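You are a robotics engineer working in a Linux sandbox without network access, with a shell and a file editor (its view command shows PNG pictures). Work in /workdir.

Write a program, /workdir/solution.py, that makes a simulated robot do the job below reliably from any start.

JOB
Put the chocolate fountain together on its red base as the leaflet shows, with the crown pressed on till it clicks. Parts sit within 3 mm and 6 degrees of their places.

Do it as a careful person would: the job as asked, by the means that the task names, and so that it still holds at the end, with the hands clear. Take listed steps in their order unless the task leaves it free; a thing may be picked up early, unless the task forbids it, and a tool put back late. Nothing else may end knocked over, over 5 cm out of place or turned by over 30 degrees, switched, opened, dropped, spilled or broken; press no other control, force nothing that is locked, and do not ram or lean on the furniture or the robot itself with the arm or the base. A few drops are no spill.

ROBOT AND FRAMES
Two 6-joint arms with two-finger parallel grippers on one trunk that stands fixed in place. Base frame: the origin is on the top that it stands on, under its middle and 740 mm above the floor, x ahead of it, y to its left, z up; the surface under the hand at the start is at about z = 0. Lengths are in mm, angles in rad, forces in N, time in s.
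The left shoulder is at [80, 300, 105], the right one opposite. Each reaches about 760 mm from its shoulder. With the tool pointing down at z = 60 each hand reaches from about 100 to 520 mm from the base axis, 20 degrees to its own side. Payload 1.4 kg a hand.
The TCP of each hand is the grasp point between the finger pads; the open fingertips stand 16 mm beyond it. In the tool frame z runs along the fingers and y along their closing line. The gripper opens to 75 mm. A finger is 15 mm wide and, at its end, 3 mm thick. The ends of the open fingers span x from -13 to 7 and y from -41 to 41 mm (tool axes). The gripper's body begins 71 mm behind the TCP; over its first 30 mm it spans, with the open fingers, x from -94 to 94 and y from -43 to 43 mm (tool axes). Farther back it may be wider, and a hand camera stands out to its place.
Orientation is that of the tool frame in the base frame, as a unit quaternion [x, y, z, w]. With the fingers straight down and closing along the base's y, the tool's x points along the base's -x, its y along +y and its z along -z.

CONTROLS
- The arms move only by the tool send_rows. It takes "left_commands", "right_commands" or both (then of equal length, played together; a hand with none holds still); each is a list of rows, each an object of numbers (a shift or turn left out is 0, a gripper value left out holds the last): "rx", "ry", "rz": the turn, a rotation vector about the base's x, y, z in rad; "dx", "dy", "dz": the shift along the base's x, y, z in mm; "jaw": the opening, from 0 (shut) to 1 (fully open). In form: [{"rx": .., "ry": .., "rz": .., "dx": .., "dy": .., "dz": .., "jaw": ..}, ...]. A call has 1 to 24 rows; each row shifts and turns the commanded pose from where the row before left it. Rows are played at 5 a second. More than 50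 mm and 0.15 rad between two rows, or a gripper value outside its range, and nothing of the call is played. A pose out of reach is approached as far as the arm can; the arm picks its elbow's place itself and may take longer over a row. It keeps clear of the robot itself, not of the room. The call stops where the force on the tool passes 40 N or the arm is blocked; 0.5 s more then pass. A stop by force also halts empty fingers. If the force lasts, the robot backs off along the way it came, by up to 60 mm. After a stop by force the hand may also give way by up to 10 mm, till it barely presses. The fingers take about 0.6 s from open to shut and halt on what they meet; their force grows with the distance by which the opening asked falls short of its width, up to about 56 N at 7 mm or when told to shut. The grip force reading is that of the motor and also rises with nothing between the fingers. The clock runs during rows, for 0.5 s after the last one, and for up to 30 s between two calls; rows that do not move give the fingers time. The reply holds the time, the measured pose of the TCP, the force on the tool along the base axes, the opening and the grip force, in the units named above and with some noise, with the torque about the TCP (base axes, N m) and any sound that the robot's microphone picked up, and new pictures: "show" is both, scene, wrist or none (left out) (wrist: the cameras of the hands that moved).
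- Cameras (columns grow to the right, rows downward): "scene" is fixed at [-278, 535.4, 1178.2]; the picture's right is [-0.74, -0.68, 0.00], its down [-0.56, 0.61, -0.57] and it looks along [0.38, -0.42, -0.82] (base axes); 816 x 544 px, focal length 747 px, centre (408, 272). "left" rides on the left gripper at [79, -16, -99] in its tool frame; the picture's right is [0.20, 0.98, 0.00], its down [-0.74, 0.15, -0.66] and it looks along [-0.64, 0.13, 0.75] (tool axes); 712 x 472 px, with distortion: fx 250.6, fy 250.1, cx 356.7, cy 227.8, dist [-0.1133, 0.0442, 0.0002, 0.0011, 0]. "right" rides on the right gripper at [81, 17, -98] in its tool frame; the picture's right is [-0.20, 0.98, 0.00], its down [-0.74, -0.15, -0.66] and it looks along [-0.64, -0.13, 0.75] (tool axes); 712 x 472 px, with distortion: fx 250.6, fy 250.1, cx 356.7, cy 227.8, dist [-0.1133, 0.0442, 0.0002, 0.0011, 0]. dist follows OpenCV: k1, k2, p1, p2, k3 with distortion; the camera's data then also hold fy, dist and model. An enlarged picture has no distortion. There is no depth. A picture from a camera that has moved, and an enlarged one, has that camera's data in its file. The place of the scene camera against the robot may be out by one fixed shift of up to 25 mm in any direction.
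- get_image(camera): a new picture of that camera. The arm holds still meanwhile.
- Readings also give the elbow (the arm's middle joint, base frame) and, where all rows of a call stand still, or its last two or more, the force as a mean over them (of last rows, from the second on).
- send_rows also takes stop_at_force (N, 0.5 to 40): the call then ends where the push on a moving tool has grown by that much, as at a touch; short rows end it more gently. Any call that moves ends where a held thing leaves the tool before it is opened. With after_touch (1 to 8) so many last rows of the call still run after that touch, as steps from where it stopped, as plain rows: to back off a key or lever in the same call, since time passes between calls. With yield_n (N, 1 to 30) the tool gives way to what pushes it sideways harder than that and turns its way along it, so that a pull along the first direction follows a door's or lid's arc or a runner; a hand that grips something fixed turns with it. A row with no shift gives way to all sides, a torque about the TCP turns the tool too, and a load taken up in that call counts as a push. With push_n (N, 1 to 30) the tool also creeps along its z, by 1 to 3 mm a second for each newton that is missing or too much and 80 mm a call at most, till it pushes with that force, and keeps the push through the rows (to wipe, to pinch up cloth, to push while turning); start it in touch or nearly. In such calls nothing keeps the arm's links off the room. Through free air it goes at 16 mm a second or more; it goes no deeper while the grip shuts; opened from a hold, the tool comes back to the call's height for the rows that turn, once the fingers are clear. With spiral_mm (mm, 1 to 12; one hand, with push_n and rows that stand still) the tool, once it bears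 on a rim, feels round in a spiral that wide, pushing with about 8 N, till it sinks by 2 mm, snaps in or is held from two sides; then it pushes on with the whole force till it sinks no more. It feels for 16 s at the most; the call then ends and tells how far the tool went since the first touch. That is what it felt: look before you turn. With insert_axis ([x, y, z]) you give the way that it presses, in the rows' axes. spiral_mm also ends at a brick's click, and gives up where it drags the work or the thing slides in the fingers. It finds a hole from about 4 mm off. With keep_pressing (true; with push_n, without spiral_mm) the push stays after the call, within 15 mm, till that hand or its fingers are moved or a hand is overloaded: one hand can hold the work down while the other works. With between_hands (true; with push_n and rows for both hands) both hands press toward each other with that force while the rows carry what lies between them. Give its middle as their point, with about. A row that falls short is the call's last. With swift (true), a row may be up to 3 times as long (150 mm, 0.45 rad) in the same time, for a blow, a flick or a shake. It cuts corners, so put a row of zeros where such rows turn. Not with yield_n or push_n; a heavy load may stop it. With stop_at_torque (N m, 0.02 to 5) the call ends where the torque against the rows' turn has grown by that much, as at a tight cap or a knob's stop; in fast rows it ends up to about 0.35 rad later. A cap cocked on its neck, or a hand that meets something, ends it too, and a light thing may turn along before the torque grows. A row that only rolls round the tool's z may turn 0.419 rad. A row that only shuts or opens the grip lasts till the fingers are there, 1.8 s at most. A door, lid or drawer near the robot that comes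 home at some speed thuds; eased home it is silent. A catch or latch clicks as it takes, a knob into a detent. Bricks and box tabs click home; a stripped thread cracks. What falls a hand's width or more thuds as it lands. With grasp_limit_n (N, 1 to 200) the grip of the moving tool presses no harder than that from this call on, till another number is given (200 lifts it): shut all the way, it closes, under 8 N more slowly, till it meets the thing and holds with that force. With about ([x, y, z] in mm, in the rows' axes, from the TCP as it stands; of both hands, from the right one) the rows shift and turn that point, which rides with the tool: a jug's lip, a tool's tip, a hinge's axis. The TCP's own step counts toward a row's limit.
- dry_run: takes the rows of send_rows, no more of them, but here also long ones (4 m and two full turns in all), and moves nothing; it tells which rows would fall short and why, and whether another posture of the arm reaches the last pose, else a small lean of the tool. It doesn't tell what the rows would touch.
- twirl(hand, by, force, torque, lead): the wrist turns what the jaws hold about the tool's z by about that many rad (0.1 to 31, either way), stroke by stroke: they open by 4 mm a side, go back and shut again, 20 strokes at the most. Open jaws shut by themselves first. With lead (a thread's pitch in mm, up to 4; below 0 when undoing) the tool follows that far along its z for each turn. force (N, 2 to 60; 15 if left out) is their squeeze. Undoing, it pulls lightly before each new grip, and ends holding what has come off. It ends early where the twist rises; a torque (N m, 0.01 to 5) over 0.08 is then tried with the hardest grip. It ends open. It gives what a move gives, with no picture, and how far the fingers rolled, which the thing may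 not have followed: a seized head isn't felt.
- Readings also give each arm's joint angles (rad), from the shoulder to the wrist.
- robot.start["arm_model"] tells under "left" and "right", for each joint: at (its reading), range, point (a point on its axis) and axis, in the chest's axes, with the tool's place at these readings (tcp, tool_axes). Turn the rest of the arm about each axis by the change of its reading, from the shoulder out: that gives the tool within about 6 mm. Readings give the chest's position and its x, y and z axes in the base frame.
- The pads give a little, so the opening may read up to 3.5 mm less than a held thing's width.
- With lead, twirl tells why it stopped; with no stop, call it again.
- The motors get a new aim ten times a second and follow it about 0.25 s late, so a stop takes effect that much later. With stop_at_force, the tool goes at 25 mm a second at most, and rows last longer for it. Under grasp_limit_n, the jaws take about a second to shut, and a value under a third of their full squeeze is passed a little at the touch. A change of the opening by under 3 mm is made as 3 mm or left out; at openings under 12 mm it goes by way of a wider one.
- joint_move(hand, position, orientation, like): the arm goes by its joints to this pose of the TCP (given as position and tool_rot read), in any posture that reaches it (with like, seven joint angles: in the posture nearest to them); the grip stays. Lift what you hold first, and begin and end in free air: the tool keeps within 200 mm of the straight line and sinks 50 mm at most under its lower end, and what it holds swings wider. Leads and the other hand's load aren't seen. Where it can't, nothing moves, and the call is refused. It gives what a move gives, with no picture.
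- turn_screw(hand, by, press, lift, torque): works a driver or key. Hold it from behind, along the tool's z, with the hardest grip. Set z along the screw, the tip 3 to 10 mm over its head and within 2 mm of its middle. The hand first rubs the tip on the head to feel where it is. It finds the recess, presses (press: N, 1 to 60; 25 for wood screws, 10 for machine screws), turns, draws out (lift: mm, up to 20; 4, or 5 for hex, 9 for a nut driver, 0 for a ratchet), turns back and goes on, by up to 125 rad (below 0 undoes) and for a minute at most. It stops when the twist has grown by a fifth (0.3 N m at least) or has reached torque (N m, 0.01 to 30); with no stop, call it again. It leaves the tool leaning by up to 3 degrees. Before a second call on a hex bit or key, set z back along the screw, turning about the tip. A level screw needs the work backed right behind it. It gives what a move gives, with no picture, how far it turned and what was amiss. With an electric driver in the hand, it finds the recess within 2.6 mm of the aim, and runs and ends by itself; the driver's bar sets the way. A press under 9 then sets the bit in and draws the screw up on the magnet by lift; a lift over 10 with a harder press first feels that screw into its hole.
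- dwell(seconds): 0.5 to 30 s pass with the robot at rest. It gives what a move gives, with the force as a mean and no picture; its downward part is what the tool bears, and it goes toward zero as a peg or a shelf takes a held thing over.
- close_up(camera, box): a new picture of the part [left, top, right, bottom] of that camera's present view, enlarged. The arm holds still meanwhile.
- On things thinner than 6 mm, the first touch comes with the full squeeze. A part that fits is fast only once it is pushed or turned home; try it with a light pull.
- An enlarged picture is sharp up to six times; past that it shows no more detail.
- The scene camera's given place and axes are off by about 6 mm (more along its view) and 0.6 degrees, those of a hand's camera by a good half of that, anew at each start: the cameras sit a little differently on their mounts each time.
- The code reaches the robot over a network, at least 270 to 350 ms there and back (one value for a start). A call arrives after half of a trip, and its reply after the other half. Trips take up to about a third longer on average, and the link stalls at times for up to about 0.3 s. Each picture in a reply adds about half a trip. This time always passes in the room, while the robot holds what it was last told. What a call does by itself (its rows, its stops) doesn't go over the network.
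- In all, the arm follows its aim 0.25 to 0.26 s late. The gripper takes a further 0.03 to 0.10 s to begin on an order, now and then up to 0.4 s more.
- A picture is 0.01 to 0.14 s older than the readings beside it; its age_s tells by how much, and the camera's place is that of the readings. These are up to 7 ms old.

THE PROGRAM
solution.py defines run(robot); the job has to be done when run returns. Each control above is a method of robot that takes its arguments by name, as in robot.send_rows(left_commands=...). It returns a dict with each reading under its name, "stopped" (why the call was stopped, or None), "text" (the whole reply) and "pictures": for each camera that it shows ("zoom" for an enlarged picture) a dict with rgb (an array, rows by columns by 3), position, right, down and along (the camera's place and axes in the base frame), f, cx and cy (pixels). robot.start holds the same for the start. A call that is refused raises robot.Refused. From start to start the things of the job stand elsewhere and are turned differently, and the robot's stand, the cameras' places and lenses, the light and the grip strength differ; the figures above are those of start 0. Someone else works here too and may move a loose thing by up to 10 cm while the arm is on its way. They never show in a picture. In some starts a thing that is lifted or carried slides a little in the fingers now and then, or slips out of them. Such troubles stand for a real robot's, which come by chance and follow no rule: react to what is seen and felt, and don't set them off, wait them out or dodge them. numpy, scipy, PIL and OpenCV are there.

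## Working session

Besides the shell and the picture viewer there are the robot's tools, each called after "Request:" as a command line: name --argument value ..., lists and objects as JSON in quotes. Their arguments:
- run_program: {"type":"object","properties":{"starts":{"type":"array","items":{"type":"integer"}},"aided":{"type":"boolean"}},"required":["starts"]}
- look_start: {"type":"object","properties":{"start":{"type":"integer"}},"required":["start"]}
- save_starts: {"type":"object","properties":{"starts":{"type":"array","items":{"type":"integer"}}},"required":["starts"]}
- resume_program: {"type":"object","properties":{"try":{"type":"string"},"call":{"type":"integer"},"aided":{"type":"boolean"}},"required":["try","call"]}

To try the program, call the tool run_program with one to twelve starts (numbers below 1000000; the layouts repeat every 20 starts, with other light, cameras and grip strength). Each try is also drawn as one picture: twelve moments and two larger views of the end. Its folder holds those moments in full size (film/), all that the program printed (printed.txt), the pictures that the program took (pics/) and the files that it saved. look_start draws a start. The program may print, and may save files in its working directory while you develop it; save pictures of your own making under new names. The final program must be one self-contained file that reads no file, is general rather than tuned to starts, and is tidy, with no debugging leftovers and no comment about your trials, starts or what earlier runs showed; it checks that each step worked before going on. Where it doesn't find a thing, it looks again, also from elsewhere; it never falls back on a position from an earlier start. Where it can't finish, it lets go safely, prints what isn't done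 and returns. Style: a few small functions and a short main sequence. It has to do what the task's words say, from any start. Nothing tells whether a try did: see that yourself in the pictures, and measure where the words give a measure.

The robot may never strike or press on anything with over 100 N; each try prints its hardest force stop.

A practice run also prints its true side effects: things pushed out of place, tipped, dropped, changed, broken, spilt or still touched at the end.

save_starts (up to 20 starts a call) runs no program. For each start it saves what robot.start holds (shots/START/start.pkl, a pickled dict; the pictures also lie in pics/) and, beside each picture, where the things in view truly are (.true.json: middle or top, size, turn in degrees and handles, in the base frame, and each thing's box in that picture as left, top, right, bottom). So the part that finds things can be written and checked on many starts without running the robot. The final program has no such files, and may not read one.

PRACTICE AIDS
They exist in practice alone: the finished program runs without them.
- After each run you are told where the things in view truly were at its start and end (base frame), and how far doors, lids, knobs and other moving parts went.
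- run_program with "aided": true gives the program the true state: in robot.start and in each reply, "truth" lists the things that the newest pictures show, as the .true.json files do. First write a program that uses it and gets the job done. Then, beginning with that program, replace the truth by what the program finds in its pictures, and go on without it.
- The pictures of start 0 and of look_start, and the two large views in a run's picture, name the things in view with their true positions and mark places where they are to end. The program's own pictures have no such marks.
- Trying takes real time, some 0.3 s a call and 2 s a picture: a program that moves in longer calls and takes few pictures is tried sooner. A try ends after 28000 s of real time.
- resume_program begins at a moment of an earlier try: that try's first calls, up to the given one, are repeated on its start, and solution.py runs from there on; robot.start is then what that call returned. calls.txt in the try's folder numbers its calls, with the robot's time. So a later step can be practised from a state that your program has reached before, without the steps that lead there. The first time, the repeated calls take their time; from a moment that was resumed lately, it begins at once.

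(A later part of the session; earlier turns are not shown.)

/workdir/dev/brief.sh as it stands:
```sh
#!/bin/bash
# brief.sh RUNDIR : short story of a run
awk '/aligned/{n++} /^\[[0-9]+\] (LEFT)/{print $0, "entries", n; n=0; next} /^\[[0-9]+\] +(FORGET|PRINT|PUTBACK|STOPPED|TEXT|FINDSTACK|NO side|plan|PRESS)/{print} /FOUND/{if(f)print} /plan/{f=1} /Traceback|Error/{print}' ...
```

```bash
cd /workdir/dev; cat p3_arm.py p5_plan.py; cat wrapper.py; cat w_811.py
```

```text
# ---------------------------------------------------------------- arms

JOINTS = [0, 1, 3, 4, 5, 6]
STIFFNESS = np.array([2e5, 2e5, 2e5, 1e4, 1e4, 1e4])  # N mm per rad
UNSEEN_FLEX = 0.2  # the give that the readings don't show, as a share of the give that they do


class Chain:
    """An arm's kinematics in the base frame, for many postures at once."""

    def __init__(self, model, chest):
        self.rest, self.limits = np.array(model["at"])[JOINTS], np.array(model["range"])[JOINTS]
        self.points = moved(chest, np.array(model["point"])[JOINTS])
        self.axes = spun(chest, unit(np.array(model["axis"])[JOINTS]))
        self.tool = chest @ frame(Rotation.from_matrix(np.transpose(model["tool_axes"])).as_matrix(), model["tcp"])
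        self.foot = self.points[0] * [1, 1, 0]

    def forward(self, q):
        """Tool pose, and each joint's point and axis."""
        T, points, axes = frame(p=np.zeros(q.shape[:-1] + (3,))), [], []
        for k, (point, axis) in enumerate(zip(self.points, self.axes)):
            points.append(moved(T, point[None])[..., 0, :])
            axes.append(spun(T, axis[None])[..., 0, :])
            R = turn((q[..., k:k + 1] - self.rest[k]) * axis)
            T = T @ frame(R, point - R @ point)
        return T @ self.tool, np.stack(points, -2), np.stack(axes, -2)

    def jacobian(self, q, about=None):
        T, points, axes = self.forward(q)
        about = T[..., None, :3, 3] if about is None else about
        return T, np.swapaxes(np.concatenate([np.cross(axes, about - points), axes], -1), -1, -2)

    def wrist(self, T):
        """Where the wrist is from the first joint's axis, on which the arm's bearing would be undefined."""
        return (T[..., :3, 3] - 185 * T[..., :3, 2] - self.foot)[..., :2]

    def solve(self, T):
        """Joint angles for tool poses, and by how much they miss."""
        wrist = self.wrist(T)
        q = np.zeros(T.shape[:-2] + (6,)) + [0, 0.2, 1.6, 0.3, np.pi / 2, 0]
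        q[..., 0] = self.rest[0] + self.axes[0, 2] * np.arctan2(wrist[..., 1], wrist[..., 0])
        scale = np.array([1, 1, 1, 200, 200, 200])
        for _ in range(30):
            here, J = self.jacobian(q)
            miss, J = twist_between(here, T) * scale, J * scale[:, None]
            Jt = np.swapaxes(J, -1, -2)
            step = np.linalg.solve(Jt @ J + 30 * np.eye(6), Jt @ miss[..., None])[..., 0]
            step /= np.maximum(1, np.abs(step).max(-1, keepdims=True) / 0.45)
            q, last = np.clip(q + step, *self.limits.T), q
            if np.abs(q - last).max() < 2e-4:
                break
        return q, np.linalg.norm(miss, axis=-1)

    def room(self, q):
        """How far postures are from the joints' ends, from full stretch and from self-contact; 200 mm count as 1."""
        T, points, _ = self.forward(q)
        hand = moved(T, np.array([[81, -16 * np.sign(self.foot[1]), -113], [-12, 51, -76], [-12, -51, -76]]))
        own = [(self.foot + [0, -85, 10], self.foot + [0, 85, 10], 72), (self.foot, self.points[0], 88),
               (points[..., 1, :], points[..., 2, :], 70)]
        gap = np.min([from_segment(hand, a, b).min(-1) - radius for a, b, radius in own], 0)
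        upper, fore, whole = (np.linalg.norm(points[..., a, :] - points[..., b, :], axis=-1)
                              for a, b in ((1, 2), (2, 3), (1, 3)))
        gap = np.min([gap, np.linalg.norm(self.wrist(T), axis=-1) - 40, 1.5 * (upper + fore - whole - 3)], 0)
        low, high = self.limits.T
        return np.min([gap / 200, (q - low).min(-1), (high - q).min(-1)], 0)


class Arm:
    """One arm: its readings, its commanded pose, and the errors that turn readings into true poses."""

    def __init__(self, robot, side, index):
        start = robot.start
        self.robot, self.side, self.index, self.other = robot, side, index, None
        self.chain = Chain(start["arm_model"][side], frame(np.transpose(start["chest axes"]), start["chest position"]))
        self.offsets, self.shift, self.travelled = np.zeros(6), np.zeros(3), np.zeros(6)
        self.load, self.least_opening = None, 0.0
        self.q = np.array(start[side + "_joint angles"])[JOINTS]
        self.read(start)
        self.aim, self.lens = self.reading, View(start["pictures"][side])
        self.cast = colour_cast(self.lens.rgb)
        self.mount = inv(self.reading) @ self.lens.given

    def read(self, reply):
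        side = self.side
        q = np.array(reply[side + "_joint angles"])[JOINTS]
        self.travelled += np.abs(q - self.q)
        self.q, self.opening = q, reply[side + "_opening"]
        self.reading = frame(Rotation.from_quat(reply[side + "_tool_rot"]).as_matrix(), reply[side + "_position"])
        self.force = np.array(reply[side + "_wrist_force"])
        if self.load and any(sound in str(reply.get("heard")) for sound in ("snap", "click")):
            self.load.clicked = True

    def read_both(self, reply):
        """An arm goes on settling after its own call, so every reply counts for both."""
        self.read(reply)
        self.other.read(reply)

    def correction(self, q):
        """What turns a read tool pose into the true one, at these read joint angles."""
        return frame(p=self.shift) @ self.chain.forward(q + self.offsets)[0] @ inv(self.chain.forward(q)[0])

    @property
    def hand(self):
        return self.correction(self.q) @ self.reading

    @property
    def camera(self):
        return self.hand @ self.mount

    def postures(self, poses):
        """True joint angles for true tool poses, and the room that the arm has left there."""
        q, miss = self.chain.solve(frame(p=-self.shift) @ poses)
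        return q, np.where(miss < 1, self.chain.room(q - self.offsets), -miss / 100)

    def as_read(self, poses):
        return inv(self.correction(self.postures(poses)[0] - self.offsets)) @ poses

    def commands(self, aims, **jaw):
        """The rows that lead from the present command through these read poses."""
        steps = twist_between(np.array([self.aim, *aims[:-1]]), np.array(aims)).tolist()
        rows = [dict(zip(("dx", "dy", "dz", "rx", "ry", "rz"), step), **jaw) for step in steps]
        return {self.side + "_commands": rows}

    def reaches(self, poses):
        """Whether the robot itself finds a way of true tool poses to be within reach."""
        some = poses[np.linspace(0, len(poses) - 1, 24).round().astype(int)]
        return "fall short" not in self.robot.dry_run(**self.commands(self.as_read(some)))["text"]

    def play(self, aims, rest=1, **jaw):
        """Command these read poses, one per row. Returns why the arm stopped short of them, if it did."""
        aims = [*aims] + [aims[-1] if len(aims) else self.aim] * rest
        for first in range(0, len(aims), 24):
            batch = aims[first:first + 24]
            reply = self.robot.send_rows(**self.commands(batch, **jaw))
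            stopped = reply["stopped"] or ("out of reach" if "out of reach" in reply["text"] else None)
            self.read_both(reply)
            if stopped:
                self.read_both(self.robot.dwell(seconds=1))
            self.aim = self.reading if stopped else batch[-1]
            if self.load and self.opening < self.least_opening:
                raise Slipped(f"the {self.load.name} slipped out of the fingers")
            if stopped and ("blocked" not in stopped or np.linalg.norm((batch[-1] - self.reading)[:3, 3]) > 12):
                return stopped

    def follow(self, poses, pace=28.0):
        """Move through true tool poses that lie close together, easing in and out."""
        way = np.concatenate([self.aim[None], self.as_read(poses)])
        steps = twist_between(way[:-1], way[1:])
        cost = np.maximum(np.linalg.norm(steps[:, :3], axis=1) / pace, np.linalg.norm(steps[:, 3:], axis=1) / 0.09)
        clock = np.concatenate([[0], np.cumsum(cost + 1e-6)])
        t = np.linspace(0, 1, int(1.25 * clock[-1]) + 3)[1:]
        at = np.interp(t - 0.04 * np.sin(2 * np.pi * t), clock / clock[-1], np.arange(len(way)))
        k = np.minimum(at.astype(int), len(steps) - 1)
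        return self.play(nudged(way[k], steps[k] * (at - k)[:, None]))

    def miss(self, pose, point):
        """The twist, about a point that rides with the tool, from the read pose to a true pose."""
        at = frame(p=point)
        return twist_between(self.reading @ at, self.as_read(pose[None])[0] @ at)

    def giving(self, force, point):
        """The twist by which the command has to lead, for a point that rides with the tool to push with a force."""
        J = self.chain.jacobian(self.q, (self.reading @ frame(p=point))[:3, 3])[1]
        return J @ (force @ J[:3] / STIFFNESS)

    def shove(self, twist, point=np.zeros(3), pace=6.0):
        """Shift the command by a twist about a point that rides with the tool."""
        at = frame(p=point)
        count = int(max(np.linalg.norm(twist[:3]) / pace, np.linalg.norm(twist[3:]) / 0.04)) + 1
        return self.play(line(self.aim @ at, nudged(self.aim @ at, twist), count) @ inv(at))

    def settle(self, pose, point, within, tries=8):
        """Go to a near pose, adding to the command what friction and sag leave over."""
        added = np.zeros(6)
        for k in range(tries):
            miss = self.miss(pose, point)
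            sizes = np.array([np.linalg.norm(miss[:2]), abs(miss[2]) - 1, np.linalg.norm(miss[3:]) / DEG - 0.2])
            twist = miss * np.repeat(np.where(sizes > 2.5, 1, 0.75) * (sizes > 0.6 * within), [2, 1, 3])
            added += twist * (k > 0)
            if sizes.max() < within or np.linalg.norm(added[:3]) > 10 or self.shove(twist, point, 5 + sizes.max() / 5):
                break

    def jaws(self, opening):
        if abs(opening - self.opening) > 2:
            self.play([], rest=4, jaw=opening / 75)


# ---------------------------------------------------------------- planning

Grasp = namedtuple("Grasp", "arm dip take_yaw give_yaw")
FINGERTIP = np.array([6.5, 0.0, 16.0])
# The gripper's body, its camera, and the camera's line of sight to the fingertips.
HAND_BALLS = np.array([[-42, 0, -125, 42], [-42, 0, -165, 45], [88, 0, -108, 30], [55, 0, -110, 20],
                       [20, 0, -110, 20], [42, 0, -50, 0]]
                      + [[x, y, -82, 23] for x in (-8, -42, -76) for y in (-42, 0, 42)], float)
FINGER_BALLS = np.array([[1, 2, 10, 8], [-5, 4, -8, 13], [-12, 8, -30, 19], [-42, 8, -42, 17], [-8, 13, -52, 17],
                         [-70, 13, -58, 15]], float)


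def balls(arm, poses, q, opening):
    """The load, hand and arm as balls for each pose: centres, radii, and how many come before the arm's."""
    fingers = FINGER_BALLS + [0, opening / 2, 0, 0]
    load = [[*point, 3] for point in moved(arm.load.pose, arm.load.shape.skin())] if arm.load else np.zeros((0, 4))
    hand = np.vstack([load, HAND_BALLS, fingers, fingers * [1, -1, 1, 1]])
    joints = arm.chain.forward(q)[1] + arm.shift
    links = [joints[:, k] + t * (joints[:, k + 1] - joints[:, k]) for k in (1, 2) for t in np.linspace(0.2, 1, 5)]
    centres = np.concatenate([moved(poses, hand[:, :3]), np.stack(links + [joints[:, 4]], 1)], 1)
    return centres, np.r_[hand[:, 3], [40] * 11], len(hand)


def from_drum(P, centre, radius, top):
    """Signed distance from an upright cylinder that reaches down to the table."""
    out, up = np.linalg.norm(P[..., :2] - centre[:2], axis=-1) - radius, P[..., 2] - top
    return np.where((out > 0) & (up > 0), np.hypot(out, up), np.maximum(out, up))


def clearance(world, arm, poses, opening, ignore=(), axes=3):
    """For each tool pose: the gap to everything else, and the room that the arm has left.

    With axes=2 the other arm is kept clear of at any height."""
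    q, room = arm.postures(poses)
    P, radii, count = balls(arm, poses, q, opening)
    trunk = from_drum(P, np.zeros(2), 45, 900)
    edge = max([FAR_SIDE] + [part.pose[0, 3] + part.shape.radius for part in world.known() if part in ignore])
    far_side = np.maximum(edge + 0.35 * P[..., 2] - P[..., 0], P[..., 2] - 270)
    own_foot = np.where(np.arange(len(radii)) < count, from_drum(P, arm.chain.foot, 55, 140), 99)
    gaps = [trunk, far_side, own_foot]
    for part in world.known():
        if not part.holder and part not in ignore:
            gaps += [from_drum(P, part.pose[:3, 3], r, part.pose[2, 3] + z) for r, z in part.shape.drums]
    other = arm.other
    if other not in ignore:
        centres, sizes, _ = balls(other, other.hand[None], other.q[None] + other.offsets, other.opening)
        gaps.append([(cdist(some[:, :axes], centres[0, :, :axes]) - sizes - 10).min(1) for some in P])
    return (np.min(gaps, 0) - radii).min(1), room


def polar(arm, T):
    """A pose as its bearing from the arm's foot and the pose with that bearing taken out."""
    bearing = np.arctan2(*(T[:3, 3] - arm.chain.foot)[1::-1])
    return bearing, inv(frame(turn(bearing * UP), arm.chain.foot)) @ T


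def swing(arm, bearing, local):
    return frame(turn(np.multiply.outer(bearing, UP)), arm.chain.foot) @ local


def waypoint(arm, end, reach, height):
    """A route's end lifted and brought within a range of reach, the fingers raised if the arm needs that."""
    place = frame(end[:3, :3], [np.clip(end[0, 3], *reach), 0, max(end[2, 3], height)])
    options = nudged(place, np.outer(np.arange(0, 36, 5) * DEG, np.r_[0, 0, 0, -end[:3, 1]]))
    own, *room = arm.postures(swing(arm, 0.0, np.concatenate([end[None], options])))[1]
    return options[np.minimum(room, min(own - 0.005, 0.08)).argmax()]


def routes(arm, A, B):
    """Ways from pose A to pose B, the plainest first: lift, draw in, swing round, reach out, lower."""
    (a, first), (b, last) = polar(arm, A), polar(arm, B)
    reaches = {(0, 999): 0, (0, 300): 140, (270, 320): 150, (0, 235): 155}
    heights = 0, 170, 230, 275, 310, 345
    for reach, height in sorted(product(reaches, heights), key=lambda way: reaches[way[0]] + way[1]):
        lift = min(height, 265 if reach[0] else 999)
        keys = [(a, first), (a, waypoint(arm, first, (0, 999), lift)), (a, waypoint(arm, first, reach, height)),
                (b, waypoint(arm, last, reach, height)), (b, waypoint(arm, last, (0, 999), lift)), (b, last)]
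        way = []
        for (p, P), (q, Q) in zip(keys, keys[1:]):
            length = np.linalg.norm(twist_between(P, Q) * np.repeat([1, 150], 3)) + 350 * abs(q - p)
            count = int(np.ceil(length / 22 - 0.01))
            way += [*swing(arm, np.linspace(p, q, count + 1)[1:], line(P, Q, count))] if count else []
        yield np.array(way or [B])


def extended(world, arm, begun, goal):
    """A way that has been begun, carried on to a pose by the plainest route that keeps clear; None if there is none."""
    ends = np.array([begun[-1], goal])
    end_gap, end_room = clearance(world, arm, ends, arm.opening)
    best, chosen = -18, None
    for way in routes(arm, *ends):
        gap, room = clearance(world, arm, way, arm.opening)
        gone = np.linalg.norm(way[:, None, :3, 3] - ends[:, :3, 3], axis=2)
        needed = np.minimum(25, (end_gap - 2 + 0.1 * gone).min(1))
        score = min((gap - needed).min(), 300 * (room.min() - min(0.02, end_room.min() - 0.01)))
        if score > best and arm.reaches(np.array([*begun[1:], *way])):
            best, chosen = score, [*begun, *way]
        if best >= 0:
            break
    return chosen


def ways(world, arm, goal):
    """The direct way to a pose, then ways by a place high up in the open; None for each that there isn't."""
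    yield extended(world, arm, [arm.hand], goal)
    places = np.array([outlook(arm, bearing, 270, 300, 40) for bearing in (-35, 0, 35)])
    for place in places[clearance(world, arm, places, arm.opening)[0] > 25]:
        begun = extended(world, arm, [arm.hand], place)
        yield begun and extended(world, arm, begun, goal)


def travel(world, arm, goal, short=0):
    """Move the hand, with its load, to a pose or till so far short of it."""
    way = next(filter(None, ways(world, arm, goal)), None)
    if way is None:
        raise Trouble(f"the {arm.side} arm has no clear way")
    while len(way) > 2 and np.linalg.norm((way[-1] - goal)[:3, 3]) < short:
        way.pop()
    stopped = arm.follow(np.array(way[1:]), pace=20 if arm.load else 30)
    if stopped and np.linalg.norm((way[-1] - arm.hand)[:3, 3]) > 25:
        raise Trouble(f"the {arm.side} arm did not get there: {stopped}")


def outlook(arm, bearing, reach, height, dip):
    """A pose that faces away from the arm's foot; the bearing, in degrees, counts toward the other arm."""
    bearing = -bearing * DEG * np.sign(arm.chain.foot[1])
    return swing(arm, bearing, frame(hold(0.0, dip * DEG), [reach, 0, height]))


def park(world, arm):
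    goal = outlook(arm, -35, 220, 290, 45)
    if np.linalg.norm((goal - arm.hand)[:3, 3]) > 30:
        travel(world, arm, goal)


def side_views(world, arm, target, across):
    """A few poses from which the hand's camera sees the target, as nearly as may be square to the direction across."""
    options = np.array(list(product((-1, 1), range(-45, 46, 15), (215, 255, 300, 350), range(-30, 31, 15), (36, 46))))
    side, askew, far, aside, dip = options.T
    bearing = across + (90 * side + askew) * DEG
    R = hold(bearing + aside * DEG, dip * DEG)
    eyes = np.column_stack([target[0] - far * np.cos(bearing), target[1] - far * np.sin(bearing),
                            150 + 0.55 * target[2] + 0 * far])
    poses = frame(R, eyes - R @ arm.mount[:3, 3])
    gap, room = clearance(world, arm, poses, 75, axes=2)
    room = np.minimum(np.minimum(gap, 250 * room), 25)
    score = 3 * room - 0.4 * np.abs(askew) - 0.1 * far - 0.25 * np.abs(aside) - 0.3 * dip
    usable = room > 12
    for _ in range(3):
        if usable.any():
            best = np.where(usable, score, -np.inf).argmax()
            usable &= np.linalg.norm(eyes - eyes[best], axis=1) > 50
            yield poses[best]


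def gripping(job, pose, yaw, dip):
    """The tool pose that grips the job's part at a pose. The hand leans with the part, but not toward the table."""
    ahead, axis = hold(yaw, 0.0)[..., 2], pose[:3, 2]
    R = turn(np.cross(UP, axis - np.minimum(ahead @ axis, 0)[..., None] * ahead)) @ hold(yaw, dip)
    return frame(R, raised(pose, job.grip)[:3, 3] + 2.5 * ahead - R @ FINGERTIP)


def backed(T, back, up):
    """A tool pose drawn back on the level and lifted."""
    return frame(T[..., :3, :3], T[..., :3, 3] + up * UP - back * np.cross(T[..., :3, 1], UP))


def best_yaw(world, arm, job, dip, pose, offsets, ignore, shunned):
    """How good the best direction is from which to hold a part at a pose, with the hand also backed off, and which.

    Postures in which the hand lies far from where it is read count as bad: the robot takes them for blocked."""
    aside = np.arange(-60, 61, 10) * DEG
    yaws = polar(arm, pose)[0] + aside
    poses = np.concatenate([backed(gripping(job, pose, yaws, dip), *offset) for offset in offsets])
    gap, room = clearance(world, arm, poses, job.opening, [*ignore, arm.other])
    room = np.minimum(gap, 200 * room + 3).reshape(len(offsets), -1).min(0)
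    astray = np.linalg.norm((arm.as_read(poses) - poses)[:, :3, 3], axis=1).reshape(len(offsets), -1).max(0)
    distrust = np.minimum(sum(1.5 + 3 * np.exp(-((yaws - yaw) / 0.25) ** 2) for yaw in shunned), 12)
    leaning_back = np.maximum(-hold(yaws, 0.0)[..., 2] @ pose[:3, 2] / DEG - 1, 0)
    score = np.where(room < -4, -np.inf, np.interp(room, [-4, 14, 25], [-4, 14, 18]))
    score -= 6 * np.abs(aside) + distrust + leaning_back + 2 * np.maximum(astray - 43, 0)
    return score.max(), yaws[score.argmax()]


def choose_grasp(world, job, tried):
    """The arm, dip and directions for taking and placing a part that leave most room and differ from those tried."""
    plans, seat, stack = [], raised(job.carrier.pose, job.seat), world.stack()
    beside = stack if job.part.carrier else [job.part]
    for arm, (rank, dip) in product(world.arms, enumerate(np.array(job.dips) * DEG)):
        own = [grasp for grasp in tried if grasp.arm is arm]
        take = best_yaw(world, arm, job, dip, job.part.pose, [(0, 0), job.standoff, (0, 60)], beside,
                        [grasp.take_yaw for grasp in own])
        give = best_yaw(world, arm, job, dip, seat, [(0, 0), (60, 0), (0, job.hover - job.seat)], stack,
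                        [grasp.give_yaw for grasp in own])
        span = sum(np.linalg.norm(pose[:2, 3] - arm.chain.foot[:2]) for pose in (seat, job.part.pose))
        grasp = Grasp(arm, dip, take[1], take[1] if job.part.carrier else give[1])
        plans.append((min(take[0], give[0]) - 3 * rank - span / 50, grasp))
    score, grasp = max(plans, key=lambda plan: plan[0])
    if score == -np.inf:
        raise Trouble(f"no room to take the {job.part.name}")
    return grasp
import sys; sys.path.insert(0,'/workdir/dev')
import harness
def run(robot): harness.go(robot)
import sys; sys.path.insert(0,'/workdir/dev')
import harness; from harness import S, np
def main(robot):
    W,jobs,_=harness.restore('/workdir/runs/027_start811/snap_1.pkl',robot)
    for a in W.arms: a.read(robot.start); a.aim=a.reading
    W.forget(jobs[0].part)
    print(S.assemble(W,jobs[0]))
def run(robot): harness.go(robot,main)
```

```bash
cd /workdir/dev; cat harness.py; ls ../runs/039_start1013 | head -40; ./brief.sh ../runs/039_start1013 200 | head -120
```

```text
"""dev wrapper: logs calls, fits and snapshots"""
import sys, pickle, time, traceback, os, copy
sys.path.insert(0,'/workdir/dev')
import numpy as np
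import sol as S
np.set_printoptions(precision=1,suppress=True,linewidth=220)
LOG=open('log.txt','w'); REC=[]; CALLS=[]; ST=dict(call=0,pic=0,t=0.0)
def say(*a): print(f"[{ST['call']}]",*a,file=LOG,flush=True)
class Spy:
    def __init__(s,r): s._r=r; s.start=r.start; s.Refused=r.Refused
    def __getattr__(s,n):
        f=getattr(s._r,n)
        def g(**k):
            ST['call']+=1; r=f(**k); ST['pic']+=len(r.get('pictures') or {})
            CALLS.append((ST['call'],n,k,{a:b for a,b in r.items() if a!='pictures'}))
            if ST['call']==1: say(list(r))
            if r.get('stopped'): say('STOPPED',r['stopped'])
            for l in r.get('text','').split('\n'):
                if any(w in l.lower() for w in ('out of reach','sound','click','thud','heard','slip','left the')): say('TEXT',l)
            return r
        return g
    def __getstate__(s): return {}
    def __setstate__(s,d): s.__dict__['_r']=None
def desc(f): return 'None' if not f or not f.quality else f'q{f.quality:.2f} n{f.support:.0f} t{f.tint:.2f} s{f.surprise:.0f} sh{f.share:.2f}'
def wrap(o,n,before=None,after=None):
    f=getattr(o,n)
    def g(*a,**k):
        c=before(*a,**k) if before else None
        r=f(*a,**k)
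        if after: after(r,c,*a,**k)
        return r
    setattr(o,n,g)
def sc(t): return np.asarray(t)*[1,1,1,57.3,57.3,57.3]
def b_fit(W,arm,view,part):
    T,_,cov=W.expect(arm,part); return dict(pic=ST['pic'],call=ST['call'],name=part.name if part else 'fingers',shape=part.shape if part else S.Fingers(arm.opening),T0=T,cov=cov,others=W.blockers(arm,part),cam=arm.camera,held=bool(part and part.holder),side=arm.side,q=arm.q,mount=arm.mount)
def a_fit(f,c,W,arm,view,part):
    c['fit']=f; REC.append(c)
    if f and f.quality:
        d=S.twist_between(c['T0'],f.pose); R=arm.camera[:3,:3]; h=S.unit(R[:,2]*[1,1,0]); B=np.array([h,np.cross(S.UP,h),S.UP])@R
        say(f"    fit p{ST['pic']} {arm.side[0]} {c['name']}{'*' if c['held'] else ''} {desc(f)} {'ok' if f.good(getattr(c['shape'],'faint',0.3)) else 'BAD'} d",sc(np.r_[B@d[:3],B@d[3:]]),'sd',np.sqrt(np.diag(B@c['cov'][:3,:3]@B.T)),'at',(arm.camera@f.pose)[:3,3])
wrap(S.World,'fit',b_fit,a_fit)
TR=dict(t=None)
def truth_of(part):
    t=None
    for c in CALLS[::-1][:1]: t=c[3].get('truth')
    if not t: return ''
    key=[k for k in ('base','basin','auger','large','middle','small','sleeve','crown','tower') if k in part.name][0]
    c=[x for x in t if key in x['name'] and 'tray' not in x['name']]
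    if not c: return ''
    x=min(c,key=lambda x:np.linalg.norm(np.array(x['centre'])-part.place[:3,3]))
    return f"{key} {x['centre']} z{x['foot_top_z'][0]:.0f} t{x['tilt']}"
def rel(F):
    T=S.inv(F.job.carrier.pose)@F.job.part.place; p=S.inv(F.job.carrier.pose)@F.arm.hand@np.append(F.point,1)
    B=(S.turn(-F.yaw*S.UP)@F.job.carrier.pose[:3,:3])[:2,:2]; H=S.turn(-F.yaw*S.UP)
    l=S.twist_between(F.arm.aim,F.arm.reading)
    return f"h {T[2,3]:.1f} off {B@p[:2]} tilt {B@T[:2,2]*57.3} lag {H@l[:3]} F {H@F.arm.force}"
wrap(S.Fitting,'lower',None,lambda r,c,F,*a:say('  lowered',a,r,rel(F)))
wrap(S.Fitting,'align',None,lambda r,c,F,*a:say('  aligned',a,F.bias if F.bias.any() else '',rel(F)))
wrap(S.Fitting,'look',lambda F:rel(F).split(' lag')[0],lambda r,c,F:say('  look',c,'->',rel(F).split(' lag')[0],truth_of(F.job.part),truth_of(F.job.carrier)))
wrap(S.Arm,'giving',lambda a,f,p:say('     giving',f[2],'F',a.force) if abs(f[2]) in (2.5,5) else None)
wrap(S.Fitting,'step',None,lambda r,c,F,*a:say('     step',rel(F)))
wrap(S.Fitting,'press',None,lambda r,c,F,*a:say('  PRESS',r,rel(F)))
def a_side(r,c,W,arm,target,across):
    if r is None: say('  NO side view'); return
    e=(r@arm.mount)[:3,3]; d=target-e; say('  side view',arm.side,e,'far %.0f angle %.0f'%(np.hypot(*d[:2]),(np.arctan2(d[1],d[0])-across)*57.3))
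_sv=S.side_views
def side_views(W,arm,target,across):
    n=0
    for r in _sv(W,arm,target,across): n+=1; a_side(r,None,W,arm,target,across); yield r
    say('  NO side view',n)
S.side_views=side_views
wrap(S.Arm,'reaches',None,lambda r,c,arm,poses: None if r else say('PRINT dry run refuses',arm.side,poses[-1][:3,3],CALLS[-1][3]['text'][:200].split('(',1)[-1]))
wrap(S.Arm,'jaws',None,lambda r,c,arm,*a,**k: say('  jaws',arm.side,a,'->',arm.opening,CALLS[-1][3].get(arm.side+'_grip_force')))
wrap(S,'choose_grasp',None,lambda r,c,W,job,*a: say('plan',job.part.name,r[0].side,np.array(r[1:])*57.3,job.part.pose[:3,3]))
wrap(S,'travel',None,lambda r,c,W,arm,goal,*a,**k: say('  travelled',arm.side,goal[:3,3],'miss',(arm.hand-goal)[:3,3]))
def a_letgo(r,c,F):
    job=F.job
    if job.part.pose is None: say('LEFT',job.part.name,'lost'); return
    T=S.inv(job.carrier.pose)@job.part.pose; say('LEFT',job.part.name,S.seated(job),'rel',T[:3,3],'tilt',T[:2,2]*57.3,'world',job.part.pose[:3,3],job.part.pose[:2,2]*57.3)
wrap(S,'leave',None,a_letgo)
wrap(S.Fitting,'watch',None,lambda r,c,F:None if r else say('PRINT watch failed'))
wrap(S,'take',None,lambda r,c,W,job,g: say('TAKE',job.part.name,g.arm.opening,job.part.pose[:3,3],job.part.place[:2,2]*57.3))
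wrap(S,'check_hold',None,lambda r,c,W,job: say(' HOLD',job.part.holder.opening,job.part.pose[:3,3],job.part.place[:3,3],job.part.place[:2,2]*57.3))
wrap(S,'put_back',lambda *a:say('PUTBACK'))
wrap(S.World,'forget',lambda W,p:say('FORGET',p.name,p.place[:3,3] if p.pose is not None else None))
def a_slide(r,c,W,arm,view,part):
    if part.pose is not c: say('PRINT SLID',part.name,(S.inv(c)@part.pose)[:3,3])
wrap(S.World,'follow_slide',lambda W,arm,view,part:part.pose,a_slide)
wrap(S.World,'find_stack',None,lambda r,c,W,*a:say('FINDSTACK',r,W.base.pose[:3,3]))
wrap(S.World,'confirm',lambda W,*a:W.missing(),lambda r,c,W,*a:[say('FOUND',p.name,p.pose[:3,3],p.pose[:2,2]*57.3) for p in c if p.pose is not None])
KEYS=('basin','auger','large','middle','small','sleeve','crown','tower')
def mark(tag,F):
    t=CALLS[-1][3].get('truth')
    if not t or F.job.carrier.name=='spot': return
    base=[x for x in t if x['name'].endswith(' base')]
    if base: ST['base']=np.array(base[0]['centre'])
    if 'base' not in ST: return
    H=S.turn(-F.yaw*S.UP); out={}
    for x in t:
        if 'tray' in x['name']: continue
        d=np.array(x['centre'])-ST['base']
        for k in KEYS:
            if k in x['name'] and np.hypot(*d[:2])<15: out[k+('1' if k=='sleeve' and d[2]<120 else '')]=(*(H@d)[:2].round(1).tolist(),x['tilt'])
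    say('MARK',repr((tag,F.job.part.name,F.arm.side,round(F.yaw*57.3),out)))
wrap(S.Fitting,'sink',lambda F,e:mark('threaded',F),lambda r,c,F,e:mark('sunk',F))
wrap(S.Fitting,'lower',None,lambda r,c,F,end,*a:mark('near',F) if end==F.job.seat+8 and a[0]==10 else None)
for n in ('centre','press'):
    if hasattr(S.Fitting,n): wrap(S.Fitting,n,None,lambda r,c,F,*a,n=n:(mark('centred' if n=='centre' else 'pressed',F),say('  '+n,rel(F))))
wrap(S,'leave',None,lambda r,c,F:mark('left',F))
def loud(*a): say('PRINT',*a); print(f"[{ST['call']}]",*a)
S.print=loud
def snap(tag,*objs):
    pickle.dump((ST['call'],objs),open(f'snap_{tag}.pkl','wb')); say('SNAP',tag)
def b_assemble(W,job): snap(W.parts.index(job.part),W,ST['jobs'])
wrap(S,'assemble',b_assemble)
def a_leaflet(r,c): ST['jobs']=r[1]
wrap(S,'leaflet',None,a_leaflet)
SHAPES={n:getattr(S,n) for n in 'BASE BASIN AUGER TOWER SLEEVE CROWN LARGE MIDDLE SMALL'.split()}
def restore(path,robot):
    call,objs=pickle.load(open(path,'rb')); W=objs[0]; W.robot=robot
    for a,o in zip(W.arms,W.arms[::-1]): a.robot=robot; a.other=o; a.cast=S.colour_cast(a.lens.rgb)
    base,jobs=S.leaflet()
    W.base=W.parts[0]
    for p in W.parts: p.__dict__.setdefault('clicked',False); p.__dict__.setdefault('in_place',p.carrier is not None); p.__dict__.setdefault('origin',None); p.__dict__.setdefault('leniency',0.0); p.__dict__.setdefault('lean',0.1)
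    for p,n in zip(W.parts,[base]+[j.part for j in jobs]): p.shape=n.shape
    jobs=[j._replace(part=W.parts[k+1],carrier=W.parts[0] if j.carrier is base else W.parts[3]) for k,j in enumerate(jobs)]
    ST['jobs']=jobs; ST['call']=call
    return W,jobs,objs[2:]
def go(robot,main=None):
    t=time.time(); c=time.process_time()
    try: (main or S.run)(Spy(robot))
    except Exception as e:
        say(traceback.format_exc()); print('FAILED',repr(e)[:200])
    finally:
        pickle.dump((REC,CALLS),open('rec.pkl','wb')); print('real',round(time.time()-t),'cpu',round(time.process_time()-c),'pics',ST['pic'])
calls.txt
film
film.png
log.txt
pics
printed.txt
rec.pkl
snap_1.pkl
snap_2.pkl
snap_3.pkl
snap_4.pkl
snap_5.pkl
snap_6.pkl
snap_7.pkl
snap_8.pkl
snap_9.pkl
solution.py
[36] plan basin left [ 42.   29.1 -54.3] [330.5 450.5   5. ]
[68] FINDSTACK False [281.3 199.6   0. ]
[88] PUTBACK
[105] PRINT the basin is not seen in the fingers
[105] plan basin left [42.  49.8  5.6] [337.8 458.8   4.8]
[172] LEFT basin True rel [-0.5 -0.1 69.7] tilt [ 0.  -0.1] world [285.2 204.   69.8] [0.2 0.1] entries 1
[172] plan auger right [36.  30.3 66. ] [372.5 -34.8   5. ]
[244] LEFT auger True rel [-0.2 -0.4 90.5] tilt [ 0.2 -0. ] world [286.2 205.   90.7] [ 0. -0.] entries 1
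[244] plan tower left [ 29.   -9.4 -52.9] [371.9  43.3   4.9]
[361] LEFT tower True rel [-0.3  0.1 74.3] tilt [0.2 0. ] world [284.3 206.8  74.7] [-0.1  0.1] entries 2
[361] plan large tier left [ 33.  -46.  -52.6] [ 259.1 -148.4    5.2]
[454] LEFT large tier True rel [ 0.1 -0.4 47. ] tilt [ 0.1 -0.1] world [285.  206.6 121.4] [0.1 0.1] entries 1
[454] plan first sleeve left [ 37.  -82.5  -2.6] [ 374.3 -109.3    4.5]
[539] LEFT first sleeve True rel [-0.3 -0.4 80.9] tilt [-0.  -0.1] world [286.5 207.7 155. ] [0.3 0. ] entries 1
[539] plan middle tier left [ 37.  -46.5 -42.1] [254.9   5.7   5.3]
[614] LEFT middle tier True rel [-0.3 -0.2 93.4] tilt [ 0.1 -0. ] world [286.2 206.9 167.4] [0.2 0.2] entries 1
[614] plan second sleeve left [ 41.  -56.8 -12.3] [ 375.8 -183.4    4.7]
[707] LEFT second sleeve True rel [ -0.2   0.1 127.4] tilt [-0.6  0.2] world [286.9 206.3 201.2] [ 0.1 -0.6] entries 1
[707] plan small tier left [ 37.   47.6 -42.4] [357.9 626.4   5.1]
[779] LEFT small tier True rel [ -0.3  -0.2 139.5] tilt [ 0.1 -0. ] world [287.3 204.8 213.2] [0.3 0.2] entries 1
[779] plan crown left [ 52.   59.  -22.7] [244.2 606.9   5.2]
[852] TEXT heard: snap
[853]   PRESS None h 175.2 off [ 0.3 -0. ] tilt [-0.4 -0. ] lag [-5.6  2.   2.8] F [-2.2 -0.2 -1. ]
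[858] LEFT crown True rel [  0.1  -0.  175.6] tilt [0. 0.] world [287.  204.7 249.3] [0.3 0.1] entries 1
[865] PRINT The fountain is put together.
```

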